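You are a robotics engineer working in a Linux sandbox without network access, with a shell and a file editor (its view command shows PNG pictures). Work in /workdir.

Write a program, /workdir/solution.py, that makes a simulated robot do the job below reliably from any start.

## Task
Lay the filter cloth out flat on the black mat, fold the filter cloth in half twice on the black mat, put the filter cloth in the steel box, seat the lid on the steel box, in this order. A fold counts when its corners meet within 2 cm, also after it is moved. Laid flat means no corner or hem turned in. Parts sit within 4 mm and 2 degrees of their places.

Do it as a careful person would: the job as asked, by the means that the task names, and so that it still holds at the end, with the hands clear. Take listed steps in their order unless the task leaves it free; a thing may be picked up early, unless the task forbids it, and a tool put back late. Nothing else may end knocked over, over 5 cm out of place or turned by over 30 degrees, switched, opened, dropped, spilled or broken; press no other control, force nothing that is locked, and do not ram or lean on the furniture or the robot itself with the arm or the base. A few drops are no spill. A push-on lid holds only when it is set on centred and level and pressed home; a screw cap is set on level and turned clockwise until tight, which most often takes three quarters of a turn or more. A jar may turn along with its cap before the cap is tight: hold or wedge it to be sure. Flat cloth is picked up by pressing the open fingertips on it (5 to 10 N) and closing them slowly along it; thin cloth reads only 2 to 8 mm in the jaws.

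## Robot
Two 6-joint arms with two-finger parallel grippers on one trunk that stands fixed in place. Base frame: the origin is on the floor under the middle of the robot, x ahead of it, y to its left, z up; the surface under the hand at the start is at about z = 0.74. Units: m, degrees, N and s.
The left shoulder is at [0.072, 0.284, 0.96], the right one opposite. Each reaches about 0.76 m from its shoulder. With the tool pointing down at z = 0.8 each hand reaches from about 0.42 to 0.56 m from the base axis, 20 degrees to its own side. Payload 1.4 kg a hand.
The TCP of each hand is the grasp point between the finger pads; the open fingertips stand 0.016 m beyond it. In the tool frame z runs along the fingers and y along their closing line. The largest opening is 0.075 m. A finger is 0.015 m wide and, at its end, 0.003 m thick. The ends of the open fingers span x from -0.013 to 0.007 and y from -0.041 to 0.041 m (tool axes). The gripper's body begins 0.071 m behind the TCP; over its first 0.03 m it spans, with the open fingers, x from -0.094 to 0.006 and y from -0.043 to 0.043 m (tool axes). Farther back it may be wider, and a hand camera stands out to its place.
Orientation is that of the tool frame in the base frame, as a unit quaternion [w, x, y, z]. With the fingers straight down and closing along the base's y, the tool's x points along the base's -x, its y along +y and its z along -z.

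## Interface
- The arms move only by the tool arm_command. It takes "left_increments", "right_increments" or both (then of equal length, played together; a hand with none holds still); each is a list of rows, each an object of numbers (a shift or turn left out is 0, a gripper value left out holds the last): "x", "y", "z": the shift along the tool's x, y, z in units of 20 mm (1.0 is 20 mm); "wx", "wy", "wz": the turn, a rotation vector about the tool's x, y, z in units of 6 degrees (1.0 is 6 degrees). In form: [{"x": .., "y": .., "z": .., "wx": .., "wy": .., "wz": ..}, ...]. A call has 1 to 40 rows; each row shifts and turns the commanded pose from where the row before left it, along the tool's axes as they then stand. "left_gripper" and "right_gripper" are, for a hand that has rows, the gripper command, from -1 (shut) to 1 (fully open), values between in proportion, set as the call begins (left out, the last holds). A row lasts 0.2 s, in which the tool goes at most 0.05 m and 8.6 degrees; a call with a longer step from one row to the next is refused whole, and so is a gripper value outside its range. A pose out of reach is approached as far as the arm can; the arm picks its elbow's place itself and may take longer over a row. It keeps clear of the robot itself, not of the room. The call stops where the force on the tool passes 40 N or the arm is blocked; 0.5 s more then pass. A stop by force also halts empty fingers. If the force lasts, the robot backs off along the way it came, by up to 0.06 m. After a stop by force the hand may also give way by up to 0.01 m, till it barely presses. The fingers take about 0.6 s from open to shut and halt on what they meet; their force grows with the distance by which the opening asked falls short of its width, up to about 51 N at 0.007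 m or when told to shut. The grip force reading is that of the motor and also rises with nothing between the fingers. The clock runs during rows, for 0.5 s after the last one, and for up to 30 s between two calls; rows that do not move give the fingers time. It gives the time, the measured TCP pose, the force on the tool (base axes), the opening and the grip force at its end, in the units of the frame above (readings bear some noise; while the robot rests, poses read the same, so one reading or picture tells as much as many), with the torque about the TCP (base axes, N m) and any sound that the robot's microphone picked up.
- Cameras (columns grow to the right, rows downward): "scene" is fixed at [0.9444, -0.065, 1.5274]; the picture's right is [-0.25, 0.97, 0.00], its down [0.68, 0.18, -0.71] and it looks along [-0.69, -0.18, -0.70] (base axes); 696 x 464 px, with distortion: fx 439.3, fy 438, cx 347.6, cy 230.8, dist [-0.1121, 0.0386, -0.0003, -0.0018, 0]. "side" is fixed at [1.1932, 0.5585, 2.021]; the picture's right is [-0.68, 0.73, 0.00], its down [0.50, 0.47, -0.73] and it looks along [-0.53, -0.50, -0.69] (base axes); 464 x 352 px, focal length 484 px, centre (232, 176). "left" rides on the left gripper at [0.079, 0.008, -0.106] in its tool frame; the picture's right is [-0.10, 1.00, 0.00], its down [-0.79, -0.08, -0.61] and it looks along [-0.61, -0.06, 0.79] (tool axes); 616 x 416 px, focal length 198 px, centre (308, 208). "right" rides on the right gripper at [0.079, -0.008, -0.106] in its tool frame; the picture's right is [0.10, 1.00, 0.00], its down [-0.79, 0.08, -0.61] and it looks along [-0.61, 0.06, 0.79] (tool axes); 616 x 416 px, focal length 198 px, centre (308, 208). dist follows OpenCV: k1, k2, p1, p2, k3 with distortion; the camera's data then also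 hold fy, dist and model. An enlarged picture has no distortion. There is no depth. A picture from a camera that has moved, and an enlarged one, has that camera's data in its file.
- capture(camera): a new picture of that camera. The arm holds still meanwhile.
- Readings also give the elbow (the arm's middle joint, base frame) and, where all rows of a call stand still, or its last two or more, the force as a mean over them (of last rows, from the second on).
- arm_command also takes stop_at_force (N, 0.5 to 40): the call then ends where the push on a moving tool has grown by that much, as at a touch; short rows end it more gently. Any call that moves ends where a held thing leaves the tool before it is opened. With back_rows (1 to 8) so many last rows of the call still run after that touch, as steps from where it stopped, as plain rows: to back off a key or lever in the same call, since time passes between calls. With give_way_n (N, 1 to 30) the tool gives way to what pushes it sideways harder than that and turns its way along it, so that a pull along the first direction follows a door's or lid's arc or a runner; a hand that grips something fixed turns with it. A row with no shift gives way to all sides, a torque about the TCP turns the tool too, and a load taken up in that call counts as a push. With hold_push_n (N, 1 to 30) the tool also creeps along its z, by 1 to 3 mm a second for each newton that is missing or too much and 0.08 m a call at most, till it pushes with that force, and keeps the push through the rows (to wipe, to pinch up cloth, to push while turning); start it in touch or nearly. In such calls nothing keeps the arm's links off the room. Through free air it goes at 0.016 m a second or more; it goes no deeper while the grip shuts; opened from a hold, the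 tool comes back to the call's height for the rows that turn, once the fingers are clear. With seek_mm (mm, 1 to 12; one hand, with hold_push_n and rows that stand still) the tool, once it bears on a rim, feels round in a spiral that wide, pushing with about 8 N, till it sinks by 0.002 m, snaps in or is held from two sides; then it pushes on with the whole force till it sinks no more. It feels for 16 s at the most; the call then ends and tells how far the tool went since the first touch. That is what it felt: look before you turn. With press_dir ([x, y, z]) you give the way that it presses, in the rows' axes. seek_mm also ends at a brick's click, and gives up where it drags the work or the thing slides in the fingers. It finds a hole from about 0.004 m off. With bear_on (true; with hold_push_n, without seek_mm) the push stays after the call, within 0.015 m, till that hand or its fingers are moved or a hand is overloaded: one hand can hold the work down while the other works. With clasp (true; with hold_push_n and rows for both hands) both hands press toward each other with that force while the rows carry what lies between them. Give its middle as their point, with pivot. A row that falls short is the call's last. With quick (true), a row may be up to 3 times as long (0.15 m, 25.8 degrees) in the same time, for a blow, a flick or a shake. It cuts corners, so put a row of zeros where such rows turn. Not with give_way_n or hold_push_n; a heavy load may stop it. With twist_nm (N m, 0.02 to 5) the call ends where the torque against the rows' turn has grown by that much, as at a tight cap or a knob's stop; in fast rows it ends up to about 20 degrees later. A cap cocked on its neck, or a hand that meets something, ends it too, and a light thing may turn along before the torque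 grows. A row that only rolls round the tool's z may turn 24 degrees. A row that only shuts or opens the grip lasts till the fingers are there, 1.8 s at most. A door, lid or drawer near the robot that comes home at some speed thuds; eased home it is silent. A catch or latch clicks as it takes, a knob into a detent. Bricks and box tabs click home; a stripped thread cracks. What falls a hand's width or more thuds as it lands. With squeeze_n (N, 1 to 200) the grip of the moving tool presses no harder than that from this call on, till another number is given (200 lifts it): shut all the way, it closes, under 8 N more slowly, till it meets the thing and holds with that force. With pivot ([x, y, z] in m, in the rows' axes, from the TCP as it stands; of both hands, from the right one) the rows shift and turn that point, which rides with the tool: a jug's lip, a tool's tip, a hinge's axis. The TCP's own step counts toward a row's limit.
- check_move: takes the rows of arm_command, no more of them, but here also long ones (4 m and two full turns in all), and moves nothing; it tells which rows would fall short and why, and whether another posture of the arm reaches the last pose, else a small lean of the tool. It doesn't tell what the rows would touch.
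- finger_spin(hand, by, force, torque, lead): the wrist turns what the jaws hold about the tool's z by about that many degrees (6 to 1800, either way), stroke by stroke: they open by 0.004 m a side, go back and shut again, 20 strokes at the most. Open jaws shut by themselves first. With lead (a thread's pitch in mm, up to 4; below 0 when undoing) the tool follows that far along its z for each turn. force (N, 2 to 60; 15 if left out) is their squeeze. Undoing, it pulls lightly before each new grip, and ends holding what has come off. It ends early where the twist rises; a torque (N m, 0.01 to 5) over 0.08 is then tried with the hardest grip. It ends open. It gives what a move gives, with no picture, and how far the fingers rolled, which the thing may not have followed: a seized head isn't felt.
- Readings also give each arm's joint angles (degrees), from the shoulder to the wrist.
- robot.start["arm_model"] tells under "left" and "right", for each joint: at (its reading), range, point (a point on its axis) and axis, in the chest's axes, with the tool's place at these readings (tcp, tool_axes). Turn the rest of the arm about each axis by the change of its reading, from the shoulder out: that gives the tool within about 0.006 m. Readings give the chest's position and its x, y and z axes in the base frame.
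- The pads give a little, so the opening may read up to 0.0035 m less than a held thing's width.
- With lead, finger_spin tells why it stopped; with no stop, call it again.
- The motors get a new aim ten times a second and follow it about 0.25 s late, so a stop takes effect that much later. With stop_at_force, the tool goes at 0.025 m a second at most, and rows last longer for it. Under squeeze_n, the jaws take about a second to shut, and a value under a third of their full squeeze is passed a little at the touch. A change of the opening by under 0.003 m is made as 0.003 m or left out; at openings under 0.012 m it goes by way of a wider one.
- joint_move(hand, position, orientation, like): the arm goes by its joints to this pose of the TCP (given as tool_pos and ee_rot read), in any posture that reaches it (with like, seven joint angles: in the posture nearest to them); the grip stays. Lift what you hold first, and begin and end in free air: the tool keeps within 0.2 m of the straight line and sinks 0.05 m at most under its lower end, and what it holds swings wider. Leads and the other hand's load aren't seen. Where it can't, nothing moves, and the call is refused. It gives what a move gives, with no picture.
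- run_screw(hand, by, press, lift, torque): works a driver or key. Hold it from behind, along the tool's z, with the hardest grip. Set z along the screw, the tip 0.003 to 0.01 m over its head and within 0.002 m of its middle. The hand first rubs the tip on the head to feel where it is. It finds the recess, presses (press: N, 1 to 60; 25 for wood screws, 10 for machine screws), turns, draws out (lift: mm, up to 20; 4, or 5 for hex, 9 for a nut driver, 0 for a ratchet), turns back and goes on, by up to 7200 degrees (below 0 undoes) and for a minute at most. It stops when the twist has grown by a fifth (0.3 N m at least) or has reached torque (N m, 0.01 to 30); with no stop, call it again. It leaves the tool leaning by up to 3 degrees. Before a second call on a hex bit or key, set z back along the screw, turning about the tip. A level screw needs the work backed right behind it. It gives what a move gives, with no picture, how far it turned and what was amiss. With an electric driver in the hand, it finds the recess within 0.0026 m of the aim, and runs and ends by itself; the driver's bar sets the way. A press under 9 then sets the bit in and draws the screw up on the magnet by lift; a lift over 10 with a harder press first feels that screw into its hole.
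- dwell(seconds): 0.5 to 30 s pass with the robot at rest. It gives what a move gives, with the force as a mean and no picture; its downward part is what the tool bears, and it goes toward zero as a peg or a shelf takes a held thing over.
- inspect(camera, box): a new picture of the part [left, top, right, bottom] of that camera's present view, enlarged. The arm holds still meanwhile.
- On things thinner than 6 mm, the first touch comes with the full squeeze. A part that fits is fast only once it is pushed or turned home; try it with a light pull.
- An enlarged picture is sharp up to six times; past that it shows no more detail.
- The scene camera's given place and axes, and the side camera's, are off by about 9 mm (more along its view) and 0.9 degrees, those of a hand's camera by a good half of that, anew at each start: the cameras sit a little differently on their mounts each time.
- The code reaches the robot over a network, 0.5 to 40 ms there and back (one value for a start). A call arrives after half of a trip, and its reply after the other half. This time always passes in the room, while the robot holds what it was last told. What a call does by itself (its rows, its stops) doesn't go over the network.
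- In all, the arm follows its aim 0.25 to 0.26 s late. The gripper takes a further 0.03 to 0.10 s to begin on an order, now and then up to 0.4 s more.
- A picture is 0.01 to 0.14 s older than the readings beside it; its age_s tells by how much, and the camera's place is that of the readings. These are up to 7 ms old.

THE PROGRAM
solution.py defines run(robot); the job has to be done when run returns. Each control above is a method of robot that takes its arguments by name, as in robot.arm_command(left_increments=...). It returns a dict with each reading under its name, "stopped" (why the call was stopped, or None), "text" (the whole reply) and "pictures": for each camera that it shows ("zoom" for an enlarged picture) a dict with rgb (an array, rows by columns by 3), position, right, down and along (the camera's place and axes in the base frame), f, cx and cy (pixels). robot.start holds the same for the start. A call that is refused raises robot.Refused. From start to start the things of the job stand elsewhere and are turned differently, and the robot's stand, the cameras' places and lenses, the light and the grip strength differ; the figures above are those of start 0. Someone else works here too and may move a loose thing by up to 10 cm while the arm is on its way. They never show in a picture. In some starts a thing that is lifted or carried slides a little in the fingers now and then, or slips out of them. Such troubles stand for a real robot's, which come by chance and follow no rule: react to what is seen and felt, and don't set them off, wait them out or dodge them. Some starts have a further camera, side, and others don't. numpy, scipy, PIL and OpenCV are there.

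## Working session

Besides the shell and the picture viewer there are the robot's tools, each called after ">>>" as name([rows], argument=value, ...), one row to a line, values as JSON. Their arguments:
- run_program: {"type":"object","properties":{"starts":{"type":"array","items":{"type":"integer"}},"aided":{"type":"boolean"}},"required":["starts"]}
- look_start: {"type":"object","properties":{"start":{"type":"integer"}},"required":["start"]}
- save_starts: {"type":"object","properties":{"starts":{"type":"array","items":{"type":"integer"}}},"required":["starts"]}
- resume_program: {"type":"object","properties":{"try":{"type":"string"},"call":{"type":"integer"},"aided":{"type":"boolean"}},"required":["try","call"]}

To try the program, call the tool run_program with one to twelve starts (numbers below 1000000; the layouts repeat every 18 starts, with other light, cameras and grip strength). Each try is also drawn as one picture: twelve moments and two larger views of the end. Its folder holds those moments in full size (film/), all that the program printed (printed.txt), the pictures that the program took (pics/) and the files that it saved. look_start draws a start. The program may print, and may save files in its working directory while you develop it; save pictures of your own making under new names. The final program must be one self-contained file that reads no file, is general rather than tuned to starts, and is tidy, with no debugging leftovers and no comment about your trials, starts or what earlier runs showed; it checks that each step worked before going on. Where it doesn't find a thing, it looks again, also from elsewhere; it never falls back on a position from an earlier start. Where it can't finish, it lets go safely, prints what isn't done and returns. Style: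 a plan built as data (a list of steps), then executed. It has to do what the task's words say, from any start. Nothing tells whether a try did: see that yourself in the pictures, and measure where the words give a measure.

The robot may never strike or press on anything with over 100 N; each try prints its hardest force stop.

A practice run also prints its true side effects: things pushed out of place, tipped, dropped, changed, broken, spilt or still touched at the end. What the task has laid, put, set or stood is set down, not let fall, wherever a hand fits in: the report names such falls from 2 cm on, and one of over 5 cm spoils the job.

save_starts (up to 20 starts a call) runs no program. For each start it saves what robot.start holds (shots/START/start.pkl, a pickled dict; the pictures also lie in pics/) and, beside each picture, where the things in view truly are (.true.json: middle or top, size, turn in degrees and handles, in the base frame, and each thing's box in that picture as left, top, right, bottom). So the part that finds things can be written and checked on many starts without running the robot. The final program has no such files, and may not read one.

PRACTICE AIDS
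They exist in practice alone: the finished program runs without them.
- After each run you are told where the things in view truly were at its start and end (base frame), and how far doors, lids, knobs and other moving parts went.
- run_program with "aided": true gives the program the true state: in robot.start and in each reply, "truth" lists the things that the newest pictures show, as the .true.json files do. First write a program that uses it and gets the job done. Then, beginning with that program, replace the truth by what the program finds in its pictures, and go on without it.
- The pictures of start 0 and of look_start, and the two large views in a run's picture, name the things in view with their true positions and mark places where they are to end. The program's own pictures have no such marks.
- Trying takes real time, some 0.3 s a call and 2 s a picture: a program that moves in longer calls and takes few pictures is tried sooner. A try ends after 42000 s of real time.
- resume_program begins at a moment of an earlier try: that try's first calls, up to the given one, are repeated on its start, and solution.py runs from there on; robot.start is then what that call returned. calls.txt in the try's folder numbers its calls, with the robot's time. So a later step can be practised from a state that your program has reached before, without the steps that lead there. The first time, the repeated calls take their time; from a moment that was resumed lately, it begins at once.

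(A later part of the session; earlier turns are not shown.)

```bash
cd /workdir && cat src/g_cloth_hands* src/i_box* src/y_job*
```

```text
# ---------------------------------------------------------------- handling the cloth

CLOTH_SIDE = 0.318
LAYER = 0.002
SCOOP_OPENINGS = {1: 0.034, 2: 0.04, 4: 0.058}
SCOOP_STEPS = {1: 0.0013, 2: 0.0024, 4: 0.005}
SCOOP_LEADS = {1: 0.0, 2: 0.008, 4: 0.012}
SCOOP_MARGIN = 0.006
SCOOP_DEPTH = 0.62
JAW_SPEED = 0.026
PRESS_FORCE = 2.0
HOVER = 0.09
HOLDING = 0.0011
DOUBLED = 0.00205
ELBOW_SPARE = rad(37)


def side_of(hand):
    return 1 if hand.name == 'left' else -1


def upright(hand, tip, facing=None, tilt=0.0):
    """Joint angles for this place with the fingers pointing down as nearly as they can, facing so or as now."""
    way = hand.outward(tip)
    roll = np.clip(hand.q[5] if facing is None else facing - way, JOINT_LOW[5], JOINT_HIGH[5])
    guess = np.r_[hand.joints(tip, grip_axes(way, tilt))[:5], roll]
    return hand.reach(tip, grip_axes(way + roll, tilt, way), guess, np.r_[left_of(direction(way)), 0])


def watch_pose(hand, xy):
    """A pose high by the shoulder from which the hand's camera sees this place clear of the fingers."""
    way, far = hand.outward(xy), norm(xy - hand.foot[:2])
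    tilt = np.clip(np.arctan2(far - 0.13, 0.45) - rad(8), rad(12), rad(45))
    return upright(hand, at(hand.foot[:2] + 0.24 * direction(way), 0.33), way, tilt)


def park_pose(hand):
    """A pose off to the arm's own side, out of the other's way and of the cameras' view."""
    way = hand.outward((0, 0)) / 4 + side_of(hand) * rad(55)
    return upright(hand, at(hand.foot[:2] + 0.27 * direction(way), 0.3), way, rad(20))


def tipped(toward, angle):
    """The turn that tips this level direction downward."""
    return turn(np.r_[left_of(toward), 0] * angle)


class Scoop:
    """A grasp in which one finger holds the cloth down and the other sweeps a corner over the mat up against it."""

    press, aims, narrowest, slide, across, thinnest = 3.0, 2, 0.014, 0.85, 0.0, HOLDING

    def __init__(self, hand, xy, bisector, layers, swing, side, least_tilt):
        self.hand, self.bisector, self.layers, self.least_tilt = hand, bisector, layers, least_tilt
        self.opening, self.step, self.lead = SCOOP_OPENINGS[layers], SCOOP_STEPS[layers], SCOOP_LEADS[layers]
        self.swing = swing
        self.inward = direction(heading(bisector) + self.across + swing)
        self.facing = hand.outward(xy) + wrap(heading(self.inward) + side * np.pi / 2 - hand.outward(xy))
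        self.aim_at(xy)

    def aim_at(self, xy):
        """Take this as the place to be grasped, and tilt the fingers until the arm has room to spare there."""
        hand, self.xy = self.hand, xy
        for self.tilt in np.arange(self.least_tilt, rad(49), rad(2)):
            self.place()
            self.axes = grip_axes(self.facing, self.tilt)
            self.q = hand.joints(at(self.middle), self.leaning(0))
            lifted = hand.joints(at(self.pinch, 0.015), self.leaning(1))
            self.possible = hand.can_take(self.q) and joint_room(lifted) > rad(2)
            if self.possible and min(self.q[2], lifted[2]) > ELBOW_SPARE:
                break
        fingers = hand.fingers(self.q, self.opening)
        self.possible = self.possible and all(thing.gaps(fingers).min() > 0.004 for thing in hand.obstacles.values())
        self.balls = hand.balls(self.q)
        self.cost = (self.tilt / rad(30)) ** 2 + (self.swing / rad(25)) ** 2

    def place(self):
        """Set where the open fingers come down, and where they meet."""
        heel = min(self.tilt / rad(12), 1) * 0.008 * direction(self.facing)
        self.middle = (self.xy + heel + self.inward * (self.opening / 2 - SCOOP_MARGIN)
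                       + self.opening / 2 * (self.bisector - self.inward * (self.inward @ self.bisector)))
        self.pinch = self.middle + self.opening / 2 * self.inward

    @property
    def home(self):
        """Where the shut jaws put the corner back as it lay."""
        return self.xy + SCOOP_DEPTH * self.opening * self.bisector

    def leaning(self, shut):
        """Axes that keep the outer finger on the mat and the inner one on the cloth when the jaws are so far shut."""
        return tipped(self.inward, -self.step / max((1 - shut) * self.opening, self.narrowest)) @ self.axes

    def pose(self, height, xy=None, shut=0.0):
        drop = self.step * min((1 - shut) * self.opening / self.narrowest, 1)
        tip = at(self.middle if xy is None else xy, height + 0.005 * np.sin(self.tilt) + drop / 2)
        return self.hand.reach(tip, self.leaning(shut), self.q, self.axes[:, 1])

    def sighted(self, view, within):
        """Where a view from close by shows the place to be taken; None if it is not there."""
        outline = cloth_outline([view])
        if not len(outline.points):
            return None
        corners = [corner.handle for corner in outline.corners if corner.inward @ self.bisector > 0.3]
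        places = sorted(corners, key=lambda xy: norm(xy - self.xy)) + [outline.points[outline.nearest(self.xy)]]
        return next((xy for xy in places if norm(xy - self.xy) < within), None)

    def aimed(self, view, within):
        xy = self.sighted(view, within)
        if xy is not None:
            self.aim_at(xy)
        return xy is not None

    def miss(self):
        return self.hand.tip[:2] - self.middle

    def amiss(self, rig):
        return not -0.007 < self.miss() @ self.inward < 0.004 or norm(self.miss()) > 0.008

    def sweeping(self, shares):
        """Joint aims with which the sticking joints slide the fingers to their meeting place, as the jaws shut so far."""
        hand, start = self.hand, self.hand.tip[:2]
        path = np.array([self.pose(-0.003, start + shut * (self.pinch - start), shut) for shut in shares])
        moves, usual = path[-1] - path[0], stiction(hand.q)
        ways = np.where(np.abs(moves) > rad(0.5), np.sign(moves), np.sign(hand.aim - hand.q))
        pull = hand.bearing(np.r_[self.inward, 0])
        pull = pull * self.lead / norm(hand.pose(hand.q + pull)[0] - hand.tip)
        hand.goal, hand.load = path[-1], hand.load + pull
        return list(path + hand.load + ways * usual * np.where(ways * hand.load < 0, self.slide, 1))

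    def lifting(self, stops):
        """Joint angles for stops that are so far inward of the pinch, so high, and point so far toward the cloth."""
        route = [self.hand.q]
        for inward, height, lean in stops:
            route.append(self.hand.reach(at(self.pinch + inward * self.bisector, height),
                                         tipped(self.bisector, -rad(lean)) @ self.axes, route[-1], self.axes[:, 0]))
        return route[1:]

    def hem(self, toward):
        """The heading of the corner's hem that runs more nearly that way."""
        angle = wrap(heading(toward) - heading(self.bisector))
        return heading(toward) - angle + np.copysign(np.pi / 4, angle)

    def carrying(self, hem, yaw, over, bend):
        """Axes that keep a line of this heading level, the cloth yawed, turned over about it and bent at the tips."""
        body = left_of(direction(hem)) * np.sign(left_of(direction(hem)) @ self.bisector)
        return about_z(yaw) @ tipped(body, over) @ tipped(self.inward, bend - np.pi / 2) @ self.axes


class TipScoop(Scoop):
    """A scoop of a square corner whose tip is turned in."""

    def sighted(self, view, within):
        outline = cloth_outline([view])
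        corner = outline.square_corner(outline.nearest(self.xy)) if len(outline.points) > 200 else None
        if corner and corner.doubt < 20 and norm(corner.handle - self.xy) < within:
            return corner.handle
        return super().sighted(view, within)


class EdgeScoop(Scoop):
    """A scoop of a place on the cloth's edge, the bisector standing square to it."""

    def sighted(self, view, within):
        outline = cloth_outline([view])
        xy = outline.crossing(self.xy, self.bisector) if len(outline.points) else None
        return xy if xy is not None and norm(xy - self.xy) < within else None


class Pinch(Scoop):
    """A grasp in which both fingers press on the cloth, either side of the bisector, and gather it up."""

    press, aims, across, inset = 7.0, 1, np.pi / 2, 0.05

    def place(self):
        self.middle = self.pinch = self.xy + self.inset * self.bisector
        self.step = 0.0


class LinePinch(Pinch, EdgeScoop):
    """A pinch at the end of a printed line."""

    aims, inset = 4, 0.018

    def amiss(self, rig):
        """Whether the fingertips, where they have come down, are off the edge or off the line between them."""
        across, tip = left_of(self.bisector), self.hand.tip
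        line = printed_line([rig.glance(self.hand)], tip[:2], self.bisector, (0.0, 0.02), tip[2] - MAT_Z, 0.009)
        note('   line', self.hand.name[0], None if line is None else np.array([(line - self.xy) @ across, (tip[:2] - line) @ across]))
        if line is not None:
            self.xy = self.xy + ((line - self.xy) @ across) * across
            self.place()
        return not -0.007 < self.miss() @ self.bisector < 0.004 or abs(self.miss() @ across) > 0.0015


class Stroke(Scoop):
    """A press on the top layer, from which the fingertips draw it along the bisector."""

    press, aims = 2.0, 1

    def place(self):
        self.middle = self.pinch = self.xy
        self.opening, self.step, self.lead = 0.018, 0.0, 0.0

    def draw(self, rig, length):
        """Aim farther and farther along, until the fingertips have slid so far; then lift them."""
        hand, start, ahead = self.hand, self.hand.tip[:2], length
        while (left := length - (hand.tip[:2] - start) @ self.bisector) > 0.002 and ahead < length + 0.03:
            self.pinch, ahead = start + ahead * self.bisector, ahead + max(0.6 * left, 0.003)
            rig.command({hand: list(np.linspace(hand.aim, self.sweeping([0, 1])[-1], 4)[1:])})
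            note('   drawn', np.array([(hand.tip[:2] - start) @ self.bisector, (hand.tip[:2] - start) @ left_of(self.bisector), hand.tip[2] - MAT_Z]))
        rig.line({hand: [self.pose(0.04, hand.tip[:2])]}, speed=0.08)


def scoop_options(hand, corner, layers=1, tilts=(0,), swings=(0, 15, -15, 30, -30), kind=Scoop):
    """The scoops of this corner that the hand can make, the easiest first."""
    options = [kind(hand, corner.xy, corner.inward, layers, rad(swing), side, rad(tilt))
               for swing in swings for side in (1, -1) for tilt in tilts]
    return sorted((scoop for scoop in options if scoop.possible), key=lambda scoop: scoop.cost)


def touch_down(rig, scoops):
    """Set the open fingertips on their places, again where they miss."""
    rig.line({s.hand: [s.pose(0.024)] for s in scoops}, rows=3)
    astray, leads = scoops, dict.fromkeys(scoops, 0.0)
    for left in reversed(range(scoops[0].aims)):
        rig.line({s.hand: [s.pose(0.009, s.middle + leads[s])] for s in astray}, rows=2)
        rig.line({s.hand: [s.pose(-0.003, s.middle + leads[s])] for s in astray}, speed=0.02,
                 loads={s.hand: s.hand.bearing(-s.press * UP) for s in astray})
        note(' miss', *[np.array([s.miss() @ s.bisector, s.miss() @ left_of(s.bisector)]) for s in astray])
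        astray = [s for s in astray if s.amiss(rig)]
        if not left or not astray:
            break
        leads = {s: leads[s] - 0.7 * s.miss() for s in astray}
        rig.line({s.hand: [s.pose(0.02, s.middle + leads[s])] for s in astray}, rows=2)


def sweep(rig, scoops):
    """Shut the jaws slowly while each hand follows the place where its fingers are to meet."""
    closed = JAW_SPEED * ROW_TIME * np.arange(max(s.opening for s in scoops) / JAW_SPEED / ROW_TIME + 2)
    aims = {s.hand: s.sweeping(np.minimum(closed / s.opening, 1)) for s in scoops}
    rig.command({hand: list(np.linspace(hand.aim, path[0], 3)[1:]) for hand, path in aims.items()})
    stage_scoop('ready', scoops)
    rig.command({hand: path[1:] for hand, path in aims.items()}, **rig.set_jaws(dict.fromkeys(aims, 0.0)), squeeze_n=30)
    if max(hand.width for hand in aims) > 0.006:
        rig.rest(0.5)
    note('  swept', *[f'w{s.hand.width * 1e4:.0f} lag {(s.pinch - s.hand.tip[:2]) @ s.inward * 1e3:.0f} z{(s.hand.tip[2] - MAT_Z) * 1e3:.1f}' for s in scoops])
    stage_scoop('shut', scoops)
    for scoop in scoops:
        scoop.pinch = scoop.hand.tip[:2]
    rig.line({s.hand: [s.pose(0.016, s.pinch, 1)] for s in scoops}, speed=0.1)


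def take(rig, scoops, within=0.025):
    """Look closely, set the open fingers down and sweep the cloth up; whether all hands hold it."""
    idle = {hand: park_pose(hand) for hand in rig.hands if all(s.hand is not hand for s in scoops) and hand.opening}
    for tried, steeper in enumerate((1.0, 1.4, 0.5)):
        if not rig.travel({s.hand: s.pose(HOVER) for s in scoops} | idle, openings={s.hand: s.opening for s in scoops}):
            return False
        idle = {}
        for scoop in scoops:
            scoop.step *= steeper
            if not scoop.aimed(rig.look(scoop.hand.name), within + 0.01 * tried):
                note('aim failed')
                return False
        touch_down(rig, scoops)
        note(*[f'press {s.hand.name[0]} {(s.xy * 1e3).round()} in {np.degrees(heading(s.inward)):.0f} face {np.degrees(s.facing):.0f} tilt {np.degrees(s.tilt):.0f} z{(s.hand.tip[2] - MAT_Z) * 1e3:.0f} off {s.miss() @ s.bisector * 1e3:.0f},{s.miss() @ left_of(s.bisector) * 1e3:.0f} F{s.hand.force[2]:.0f} step {s.step * 1e3:.1f} |' for s in scoops])
        stage_scoop('down', scoops)
        sweep(rig, scoops)
        stage_scoop('held', scoops)
        scoops = [s for s in scoops if s.hand.width < s.thinnest]
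        if not scoops:
            return True
        rig.line({s.hand: [s.pose(0.008, s.home, 1)] for s in scoops}, speed=0.05)
        let_go(rig, [scoop.hand for scoop in scoops])
    return False


def left_behind(rig, scoop, beyond):
    """Whether a layer sticks out so far beyond the outer finger, now that the hand has lifted the corner."""
    view, (tip, axes) = rig.glance(scoop.hand), scoop.hand.pose()
    outer = -axes[:, 1] * np.sign(scoop.axes[:2, 1] @ scoop.inward)
    edge = largest_patch(cloth_pixels(view))[0][:, ::-1]
    stage_left(scoop, ((view.rays(edge) - unit(tip - view.place)) @ outer).max(initial=0))
    return ((view.rays(edge) - unit(tip - view.place)) @ outer > beyond).sum() > 5


def lay_back(rig, scoops):
    """Put scooped corners back where they lay."""
    rig.line({s.hand: [s.pose(0.035, s.pinch, 1), s.pose(0.01, s.home, 1)] for s in scoops}, speed=0.1)
    let_go(rig, [scoop.hand for scoop in scoops])


def let_go(rig, hands, opening=0.018):
    """Open the fingers a little and draw them back off the cloth."""
    rig.grip(dict.fromkeys(hands, opening), rows=2)
    routes = {}
    for hand in hands:
        tip, axes = hand.pose()
        routes[hand] = [hand.reach(tip - back * axes[:, 2] + up * UP, axes, hand.q)
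                        for back, up in ((0.024, 0.006), (0.04, 0.03))]
    rig.line(routes, speed=0.12)


def pinch_anywhere(rig, outline):
    """Pinch the cloth up where it is deepest and a hand gets at it; that hand, or None."""
    depth = cv2.distanceTransform(np.uint8(outline.mask), cv2.DIST_L2, 3)[::12, ::12]
    cells = np.argwhere(depth > 8)
    for xy in TABLE_GRID.place(12 * cells[np.argsort(-depth[tuple(cells.T)])])[:80]:
        hand = min(rig.hands, key=lambda hand: norm(xy - hand.foot[:2]))
        low, high = (upright(hand, at(xy, height), hand.outward(xy)) for height in (0.002, 0.12))
        clear = all(thing.gaps(hand.fingers(low, 0.04)).min() > 0.006 for thing in rig.obstacles.values())
        if clear and not rig.obstacles['lid'].outside(xy) < 0 and norm(hand.pose(low)[0] - at(xy)) < 0.006:
            rig.travel({hand: high, rig.other(hand): park_pose(rig.other(hand))}, openings={hand: 0.04})
            rig.line({hand: [upright(hand, at(xy, 0.03))]}, speed=0.12)
            rig.line({hand: [low]}, speed=0.03, loads={hand: hand.bearing(-PRESS_FORCE * UP, low)})
            rig.grip({hand: 0.0}, rows=9, squeeze_n=30)
            rig.line({hand: [high]}, speed=0.12)
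            return hand if hand.width > HOLDING else None
    return None


def put_down(rig):
    """Lower whatever the hands still hold to just over the mat, and let it go."""
    for hand in rig.hands:
        if hand.opening == 0 and hand.width > HOLDING and hand.tip[2] > MAT_Z + 0.04:
            side = side_of(hand)
            place = np.clip(hand.tip[:2] * [1, side], [-0.12, 0.08], [0.05, 0.14]) * [1, side]
            rig.line({hand: [upright(hand, at(place, 0.015))]}, speed=0.15)
        if hand.opening == 0:
            let_go(rig, [hand], 0.03)


# ---------------------------------------------------------------- into the box

BOX_LIFTING = ((0.008, 0.03, 5), (0.03, 0.06, 10))
BOX_HANGING = ((0.1, 0.14, 30), (0.16, 0.235, 40), (0.16, 0.27, 20))
BOX_TRAILING = ((0.165, 0.27), (0.15, 0.2), (0.07, 0.135), (0.02, 0.07), (0, 0.025))


def box_cloth(job):
    """Scoop up the four loose corners together, hang the cloth by them, and trail it along the box's diagonal."""
    rig, box, hand = job.rig, job.box, job.rig.right
    corner = job.cloth.quad(job.site.ahead)[0 if job.hem_side > 0 else 3]
    options = [scoop for scoop in scoop_options(hand, corner, 4, (0,), (0,)) if direction(scoop.facing) @ job.site.ahead > 0]
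    if not options:
        raise Failed('the folded cloth is out of reach')
    scoop = options[0]
    if not take(rig, [scoop], 0.02):
        raise Failed('the folded cloth cannot be taken')
    if not rig.line({hand: scoop.lifting(BOX_LIFTING)}, speed=0.1) or left_behind(rig, scoop, 0.19):
        lay_back(rig, [scoop])
        raise Spoilt('a layer was left behind')
    yaw = wrap(box.yaw + np.pi / 4 - heading(scoop.bisector), np.pi / 2)
    way = -direction(heading(scoop.bisector) + yaw)
    route = scoop.lifting(BOX_HANGING)
    for back, height in BOX_TRAILING:
        route.append(hand.reach(at(box.middle + (0.073 - back) * way, height),
                                tipped(way, rad(20)) @ about_z(yaw) @ scoop.axes, route[-1], np.r_[left_of(way), 0]))
    for part in (slice(0, 4), slice(4, None)):
        if not rig.line({hand: route[part]}, speed=0.14) or hand.width < HOLDING:
            raise Spoilt('the cloth was lost on the way')
        stage_fold(part.start, [scoop])
    let_go(rig, [hand], 0.022)


def boxed(job):
    """Whether the cloth shows in the box's opening, and nowhere outside it."""
    grid = Grid(job.box.middle - 0.2, job.box.middle + 0.2, 0.002)
    beyond = job.box.outside(grid.xy)
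    shown = [grid.draw(view, cloth_pixels(view) & ~view.hidden, MAT_Z + BOX_RIM) > 0.5 for view in job.views]
    inside, outside = ([(cloth & part).sum() * grid.step ** 2 for cloth in shown] for part in (beyond < 0, beyond > 0.005))
    note('boxed', np.array(inside) * 10, np.array(outside) * 10)
    return max(inside) > 0.008 and sorted(outside)[-2] < 0.0004


# ---------------------------------------------------------------- the job

TIME_LIMIT = 1800
HEAP_FOCUS, MAT_FOCUS, STEEL_FOCUS = np.array([-0.06, 0.2]), np.array([-0.02, 0.04]), np.array([0.05, -0.3])
VANTAGES = np.array([[0.0, -0.12], [0.05, -0.3], [0.2, -0.2], [-0.1, -0.35]])


class Job:
    """The robot, and the things as they were last seen."""

    def __init__(self, rig):
        self.rig, self.site, self.tries = rig, choose_site(rig), Counter()
        self.cloth = self.tips = self.box = self.lid = self.carried = None
        self.views, self.shunned, self.mended = [], [], []
        self.lays = self.misses = self.setbacks = self.hem_side = self.limpness = 0
        self.shovelled = False

    def track(self, views):
        """Follow the lid and the box in these views, search for them where they have moved, and keep clear of them."""
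        lid, box = self.lid, self.box
        self.lid = lid = lid and lid.half and fit_lid(views, lid) or find_lid(views) or lid
        if lid and lid.height < BOX_RIM:
            self.box = box = box and fit_box(hide(views, lid), box) or find_box(views, lid) or box
        if lid and box:
            self.rig.obstacles.update(box=Square(box.middle, box.yaw, BOX_HALF + 0.0015, BOX_RIM),
                                      lid=Square(lid.middle, lid.yaw, LID_HALF, lid.height),
                                      knob=Square(lid.middle, 0.0, KNOB_RADIUS, lid.height + KNOB_TOP))
            stage_things(self)

    def look(self, focus):
        """Stand back, and see the things with all cameras, closely round the focus."""
        rig = self.rig
        rig.travel({hand: watch_pose(hand, focus) for hand in rig.hands})
        hands = [rig.look(hand.name) for hand in rig.hands]
        steel = rig.fixed_views([at(STEEL_FOCUS)], 0.28)
        self.views = hands + (steel if focus is STEEL_FOCUS else rig.fixed_views([at(focus)], 0.25))
        self.cloth, self.tips = cloth_outline(self.views), None
        stage(f'area {self.cloth.area:.4f}')
        self.track(steel + hands)


def steel_found(job):
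    return job.box is not None and job.lid is not None


def find_steel(job):
    """Look closely for the box and the lid, each time from elsewhere."""
    rig, place = job.rig, VANTAGES[job.tries[find_steel] % len(VANTAGES)]
    rig.travel({hand: watch_pose(hand, place) for hand in rig.hands})
    job.track(rig.close_views(rig.hands, [at(STEEL_FOCUS)], 0.28))


Step = namedtuple('Step', 'name act check focus tries needs_last')
PLAN = (
    Step('find the box and the lid', find_steel, steel_found, HEAP_FOCUS, 5, False),
    Step('make room for the cloth', park_lid, lid_aside, HEAP_FOCUS, 4, False),
    Step('spread the cloth out', spread_cloth, lies_open, MAT_FOCUS, 40, False),
    Step('lay its corners flat', flatten_tips, lies_flat, MAT_FOCUS, 24, True),
    Step('turn the cloth the right way', turn_over, lies_ready, MAT_FOCUS, 2, True),
    Step('fold the cloth in half', fold_once, folded_once, MAT_FOCUS, 10, True),
    Step('fold the cloth in half again', fold_again, folded_twice, MAT_FOCUS, 12, True),
    Step('put the cloth in the box', box_cloth, boxed, STEEL_FOCUS, 10, True),
    Step('seat the lid on the box', seat_lid, seated, STEEL_FOCUS, 8, False),
)


def free_hands(job):
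    """Set down whatever the hands still hold."""
    rig, carried, job.carried = job.rig, job.carried, None
    for _ in range(3):
        if carried and carried.hand.opening == 0 and carried.held():
            with suppress(Failed):
                carried.set_down(rig, parking_place(job))
    if carried and carried.hand.opening == 0:
        leave_knob(rig)
    put_down(rig)


def execute(job, plan):
    """Try each step until its check holds, going back where earlier work has come undone; the steps left."""
    done = 0
    while done < len(plan):
        step = plan[done]
        if step.check(job):
            done += 1
        elif step.needs_last and not plan[done - 1].check(job):
            done -= 1
        elif job.tries[step.act] >= step.tries or job.rig.time > TIME_LIMIT:
            break
        else:
            job.tries[step.act] += 1
            note('####', step.name, job.tries[step.act])
            focus = step.focus
            try:
                step.act(job)
            except (Failed, job.rig.robot.Refused) as trouble:
                print(f'{step.name}: {trouble}')
                job.setbacks += 3 if isinstance(trouble, Spoilt) else 1
                focus = MAT_FOCUS if step.needs_last else focus
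            free_hands(job)
            job.look(focus)
    return plan[done:]
```

```bash
cd /workdir && cat dev/xh.py; nproc; cat dev/an60.py; cat dev/an87.py; cat dev/an88.py
```

```text
def stage_left(s,off):
    n=SPY[0].n; C=corners_now(); t=s.hand.tip-[0,0,MAT_Z]; k=np.argsort(norm(C-t,axis=1))[:s.layers]
    missed=bool((C[k][:,2]<.025).any()); note('   LEFT',f'pic{n} share {off:.2f} missed {missed} tool',(C[k]-t)@s.hand.pose()[1],'z',C[k][:,2])
def stage_tip(job,corner,missing):
    n=SPY[0].n; C=corners_now(); k=norm(C[:,:2]-corner.xy,axis=1).argmin(); d=(C[k,:2]-corner.xy)@corner.inward
    note('   TIP',n-3,4,corner.xy,corner.inward,'own',int(k),f'in {d*1e3:.1f} z {C[k,2]*1e3:.1f} blunt {corner.blunt*1e3:.1f}',np.array(missing))
    LAST['C']=C
LAST={}
def stage_limpness(job):
    C=LAST['C']; return .001 if (-C[:,0]+C[:,1]).argmax()%2 else -.001
def stage_drag():
    d=(.008,.014)[int(SPY[0].t*1000)%2]; note('   DRAG',d); return d
def stage_snap(tag,hand):
    snap(SPY[0].rig,tag.replace(' ','_'),hand.tip*[1,1,0]+[0,0,MAT_Z],.2)
def stage_stroke(s):
    SPY[0].rig.glance(s.hand); C=corners_now(); note('  snap prestroke',f'pic{SPY[0].n}',C,'at',s.xy,f'tilt {np.degrees(s.tilt):.0f}')
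2
# corner history in layer order (NB NT FT FB), frame: out along the loose corner's diagonal, lateral (toward robot), z
import sys,re,numpy as np
np.set_printoptions(linewidth=220)
for run in sys.argv[1:]:
    tag=''; order=None; F=None; side=1; drag=''
    for l in open(f'/workdir/runs/{run}/notes.txt'):
        if '####' in l: tag=l.split('#### ')[1].strip(); continue
        m=re.search(r' limp .* hem (-?1)',l)
        if m:
            side=int(m[1]); near=F[:,0]<F[:,0].mean(); bottom=(F[:,1]-F[:,1].mean())*side<0
            order=[int(np.flatnonzero((near==a)&(bottom==b))[0]) for a,b in((1,1),(1,0),(0,0),(0,1))]
            print('##',run,'flat z',F[order,2].astype(int),'nb'+'SW'[order[0]%2],'hem',side,'dD %.0f'%(np.linalg.norm((F[0]-F[2])[:2])-np.linalg.norm((F[1]-F[3])[:2])),l.split('limp')[1].split('hem')[0])
        m=re.search(r'DRAG (\S+)|(pressed|dragged) (\[.*?\])',l)
        if m: drag+=' '+(m[1] or m[3])
        m=re.search(r'LEFT pic(\d+) share (\S+) missed (\w+)',l)
        if m and (m[3]=='True' or float(m[2])>.085): print('     LEFT',m[1],m[2],m[3])
        m=re.search(r'(== area|snap \w+).*?(\[\[.*?\]\])',l)
        if not m: continue
        kind,C,n=m[1],np.array(eval(m[2]),float),l.split(']')[0][1:]
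        if tag.startswith('fold the cloth in half ') and 'again' not in tag and order:
            print(f'  {n:9} F1  {kind[:9]:9} top-bottom (ahead,out,z) near',((C[order[1]]-C[order[0]])*[1,side,1]).astype(int),'far',((C[order[2]]-C[order[3]])*[1,side,1]).astype(int),'z',C[order,2].astype(int),drag if kind[0]=='=' else '')
            if kind[0]=='=': drag=''
        elif order and (tag.startswith('fold the cloth in half again') or tag.startswith('put') or tag.startswith('seat')) and kind[:6] not in('snap e','snap 4'):
            P=C[order]; u=np.array([-1,side])/2**.5; v=np.array([-1,-side])/2**.5; Q=P[:,:2]-P[:,:2].mean(0)
            D=max(np.linalg.norm(a-b) for a in P for b in P); Dxy=max(np.linalg.norm((a-b)[:2]) for a in P for b in P)
            print(f'  {n:9}',{'f':'F2 ','p':'BOX','s':'LID'}[tag[0]],f'{kind:9}','out',(Q@u).round().astype(int),'lat',(Q@v).round().astype(int),'z',P[:,2].astype(int),f'D {D:.0f} xy {Dxy:.0f}')
        if kind[0]=='=': F=C
# F2: tips before and after the release, relative to the near pair's mean (ahead, side-out)
import sys,re,numpy as np,glob
for f in sorted(sum((glob.glob(f'/workdir/runs/{p}*/notes.txt') for p in sys.argv[1:]),[])):
    order=None; end=None
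    for l in open(f):
        m=re.search(r' limp .* hem (-?1)',l)
        if m:
            side=int(m[1]); near=F[:,0]<F[:,0].mean(); bottom=(F[:,1]-F[:,1].mean())*side<0
            order=[int(np.flatnonzero((near==a)&(bottom==b))[0]) for a,b in((1,1),(1,0),(0,0),(0,1))]
        m=re.search(r'press l.*tilt (\d+).*press r.*tilt (\d+)',l)
        if m: tilts=m[1],m[2]
        m=re.search(r'snap end pic(\d+) (\[\[.*?\]\]).*tips (\[.*?\]) (\[.*?\])',l)
        if m: end=(np.array(eval(m[2])),np.array(eval(m[3])),np.array(eval(m[4])),m[1])
        m=re.search(r'== area.*?(\[\[.*?\]\])',l)
        if m:
            C=np.array(eval(m[1]),float)
            if end is not None and order:
                o=np.r_[F[order[:2],:2].mean(0),0]; S=np.array([1,side,1]); g=lambda p:str(((p-o)*S).round().astype(int)).replace('  ',' ').replace('[ ','[')
                loose,other=(end[1],end[2]) if side>0 else (end[2],end[1])
                print(f.split('/')[3][1:].replace('_start',':'),end[3],f'{side:+d}','x0 %.0f'%o[0],'loose',g(loose),'other',g(other),'| held FT',g(end[0][order[2]]),'FB',g(end[0][order[3]]),'| after FT',g(C[order[2]]),'FB',g(C[order[3]]),'NB',g(C[order[0]]),'NT',g(C[order[1]]))
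            end=None; F=C
# F2: hand tips relative to the goals; goals relative to the true near pair (ahead, side-out)
import sys,re,numpy as np,glob
R=[]
for f in sorted(sum((glob.glob(f'/workdir/runs/{p}*/notes.txt') for p in sys.argv[1:]),[])):
    order=None; end=None
    for l in open(f):
        m=re.search(r' limp .* hem (-?1)',l)
        if m:
            side=int(m[1]); near=F[:,0]<F[:,0].mean(); bottom=(F[:,1]-F[:,1].mean())*side<0
            order=[int(np.flatnonzero((near==a)&(bottom==b))[0]) for a,b in((1,1),(1,0),(0,0),(0,1))]
        m=re.search(r'fold plan \S+ (\[.*?\]) (\[.*?\])',l)
        if m: goals=np.array([eval(m[1]),eval(m[2])])
        m=re.search(r'snap end pic(\d+) (\[\[.*?\]\]).*tips (\[.*?\]) (\[.*?\])',l)
        if m: end=(np.array(eval(m[2])),np.array(eval(m[3])),np.array(eval(m[4])),m[1])
        m=re.search(r'== area.*?(\[\[.*?\]\])',l)
        if m:
            C=np.array(eval(m[1]),float)
            if end is not None and order:
                o=F[order[:2],:2].mean(0); S=np.array([1,side]); k=0 if side>0 else 1
                row=np.r_[(goals[k]-o)*S,(goals[1-k]-o)*S,(end[1+k][:2]-goals[k])*S,(end[2-k][:2]-goals[1-k])*S,(C[order[2:],:2].mean(0)-C[order[:2],:2].mean(0))*S]
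                R.append(row); print(f.split('/')[3],'SW'[order[0]%2],side,row.round().astype(int))
            end=None; F=C
print('goal loose, goal other, loose-goal, other-goal, far-near'); print(np.mean(R,0).round(1)); print(np.std(R,0).round(1))
```

```bash
cd /workdir && python3 dev/an87.py 036 037 038; python3 dev/an88.py 036; python3 dev/an88.py 037; python3 dev/an88.py 038
```

```text
36:76 344 +1 x0 -210 loose [5 -13 16] other [20 -125  21] | held FT [2 -4 29] FB [9 -2 26] | after FT [-15  6  0] FB [-1 5 8] NB [-4 -3 4] NT [0 2 4]
36:80 367 -1 x0 -199 loose [18 -18 18] other [12 -130  12] | held FT [16 -18 22] FB [19 -14 23] | after FT [-13  4 10] FB [4 -2 19] NB [-3 -2 1] NT [2 2 2]
36:84 290 -1 x0 -185 loose [5 -20 24] other [15 -130  21] | held FT [2 -2 43] FB [15 0 39] | after FT [-14  2  2] FB [3 4 7] NB [-7 -4 2] NT [1 0 4]
36:88 277 +1 x0 -213 loose [8 -11 15] other [20 -127  14] | held FT [1 2 27] FB [14 4 20] | after FT [-4 13 3] FB [12 8 6] NB [-5 -4 1] NT [7 7 3]
37:100 270 -1 x0 -156 loose [16 -22 24] other [23 -136  20] | held FT [5 -22 34] FB [18 -14 30] | after FT [-21 -8 10] FB [-4 -16 10] NB [-2 -2 1] NT [3 2 2]
37:102 317 -1 x0 -186 loose [22 -16 16] other [26 -128  15] | held FT [10 -18 24] FB [20 -12 23] | after FT [-2 2 12] FB [10 -2 12] NB [-4 -2 1] NT [6 2 5]
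37:103 195 +1 x0 -192 loose [14 -14 12] other [20 -126  18] | held FT [4 2 33] FB [8 -6 25] | after FT [0 12 7] FB [10 6 8] NB [-2 -6 1] NT [4 6 2]
37:107 337 -1 x0 -182 loose [6 -18 14] other [19 -134  16] | held FT [-2 -14 22] FB [0 -11 23] | after FT [-23 -3  9] FB [-7 -8 11] NB [-4 2 1] NT [4 9 8]
37:116 355 +1 x0 -198 loose [18 -16 16] other [15 -132  16] | held FT [15 -8 26] FB [21 -16 16] | after FT [7 0 18] FB [11 -8 18] NB [0 -4 7] NT [1 2 9]
37:95 319 +1 x0 -216 loose [17 -18 14] other [35 -123  16] | held FT [15 -7 23] FB [28 -3 12] | after FT [4 3 12] FB [25 -7 15] NB [-4 -2 3] NT [5 6 1]
37:97 388 -1 x0 -140 loose [14 -16 18] other [26 -126  19] | held FT [6 -6 31] FB [16 -4 25] | after FT [0 4 5] FB [16 4 7] NB [-4 -4 2] NT [8 10 5]
37:98 193 +1 x0 -192 loose [12 -8 14] other [24 -124  23] | held FT [2 -3 28] FB [16 -3 18] | after FT [-4 2 21] FB [10 5 18] NB [0 -4 10] NT [-2 6 12]
38:111 323 +1 x0 -212 loose [12 -20 26] other [ 6 -137  20] | held FT [14 -13 28] FB [16 -16 25] | after FT [-12 -16 11] FB [-4 -3 12] NB [2 3 6] NT [4 5 11]
38:112 243 +1 x0 -218 loose [8 -14 20] other [12 -139  23] | held FT [0 -4 35] FB [12 -13 22] | after FT [-14  1 -1] FB [2 -11 17] NB [0 2 1] NT [2 -1 3]
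38:113 220 -1 x0 -206 loose [10 -12 22] other [19 -140  22] | held FT [2 2 44] FB [6 -10 32] | after FT [-8 16 1] FB [-4 8 9] NB [2 2 1] NT [2 2 3]
38:115 235 -1 x0 -140 loose [6 -24 25] other [18 -138  26] | held FT [18 -8 30] FB [6 -16 30] | after FT [2 -2 14] FB [-6 -6 7] NB [4 2 3] NT [0 2 6]
38:117 337 -1 x0 -227 loose [11 -22 24] other [11 -141  20] | held FT [12 -22 26] FB [14 -22 26] | after FT [-25 -25  7] FB [-9 -30 15] NB [1 3 3] NT [4 3 11]
38:120 306 -1 x0 -191 loose [8 -22 26] other [13 -138  24] | held FT [15 -18 27] FB [15 -18 26] | after FT [-1 0 16] FB [0 -2 12] NB [2 2 1] NT [2 4 3]
38:122 354 +1 x0 -129 loose [2 -13 23] other [14 -126  27] | held FT [8 6 34] FB [7 -6 27] | after FT [-1 12 8] FB [-1 6 16] NB [5 11 1] NT [3 2 10]
38:124 247 +1 x0 -214 loose [8 -16 28] other [16 -140  24] | held FT [-6 -9 41] FB [6 -9 34] | after FT [-34 -4 -1] FB [-18 -13  6] NB [-4 2 6] NT [2 1 7]
036_start76 S 1 [   0    5    0 -146    5  -18   20   21   -6    6]
036_start80 S -1 [  -1   -2    5 -144   19  -16    7   13   -4    2]
036_start84 S -1 [  -5    6    1 -154   10  -26   14   24   -2    6]
036_start88 S 1 [  -4    5    4 -137   12  -16   16   10    3    9]
goal loose, goal other, loose-goal, other-goal, far-near
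[  -2.5    3.5    2.5 -145.    11.5  -19.    14.2   17.    -2.4    5.5]
[2.1 3.5 2.1 5.9 5.  4.1 4.7 5.7 3.3 2.7]
037_start100 S -1 [   6   -4   13 -158   10  -18   10   22  -13  -13]
037_start102 S -1 [   6    0   10 -140   16  -17   16   12    2    0]
037_start103 W 1 [   4    2   12 -144   10  -17    9   18    4    9]
037_start107 S -1 [   4    0    9 -149    2  -18   10   15  -15  -11]
037_start116 W 1 [   3    0    7 -144   15  -16    8   13    8   -3]
037_start95 S 1 [   1   -2   19 -136   16  -16   16   13   14   -4]
037_start97 S -1 [   6    4    8 -146    8  -20   17   21    6    1]
037_start98 W 1 [   8    6    6 -142    4  -14   19   18    4    2]
goal loose, goal other, loose-goal, other-goal, far-near
[   4.9    0.8   10.4 -144.8   10.1  -17.    13.1   16.5    1.1   -2.2]
[2.1 3.2 3.9 6.1 5.  1.7 4.  3.6 9.4 6.7]
038_start111 W 1 [   8   -7   12 -146    3  -13   -6    9  -11  -14]
038_start112 S 1 [  10   -7   12 -148   -3   -7    0    9   -7   -6]
038_start113 W -1 [   6   -6   20 -148    4   -6   -1    9   -8   10]
038_start115 W -1 [  10  -10   16 -152   -4  -14    3   14   -4   -6]
038_start117 S -1 [  11   -6   16 -151    0  -16   -5   10  -20  -30]
038_start120 W -1 [  10   -6   17 -152   -2  -17   -4   13   -2   -5]
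038_start122 W 1 [  10    0   14 -143   -8  -13    0   17   -5    2]
038_start124 S 1 [   8   -4   14 -151    0  -12    3   11  -24  -10]
goal loose, goal other, loose-goal, other-goal, far-near
[   9.1   -5.8   15.1 -148.8   -1.2  -12.2   -1.2   11.5  -10.1   -7.2]
[ 1.6  2.8  2.4  2.9  3.6  3.7  3.2  2.7  7.4 11.2]
```

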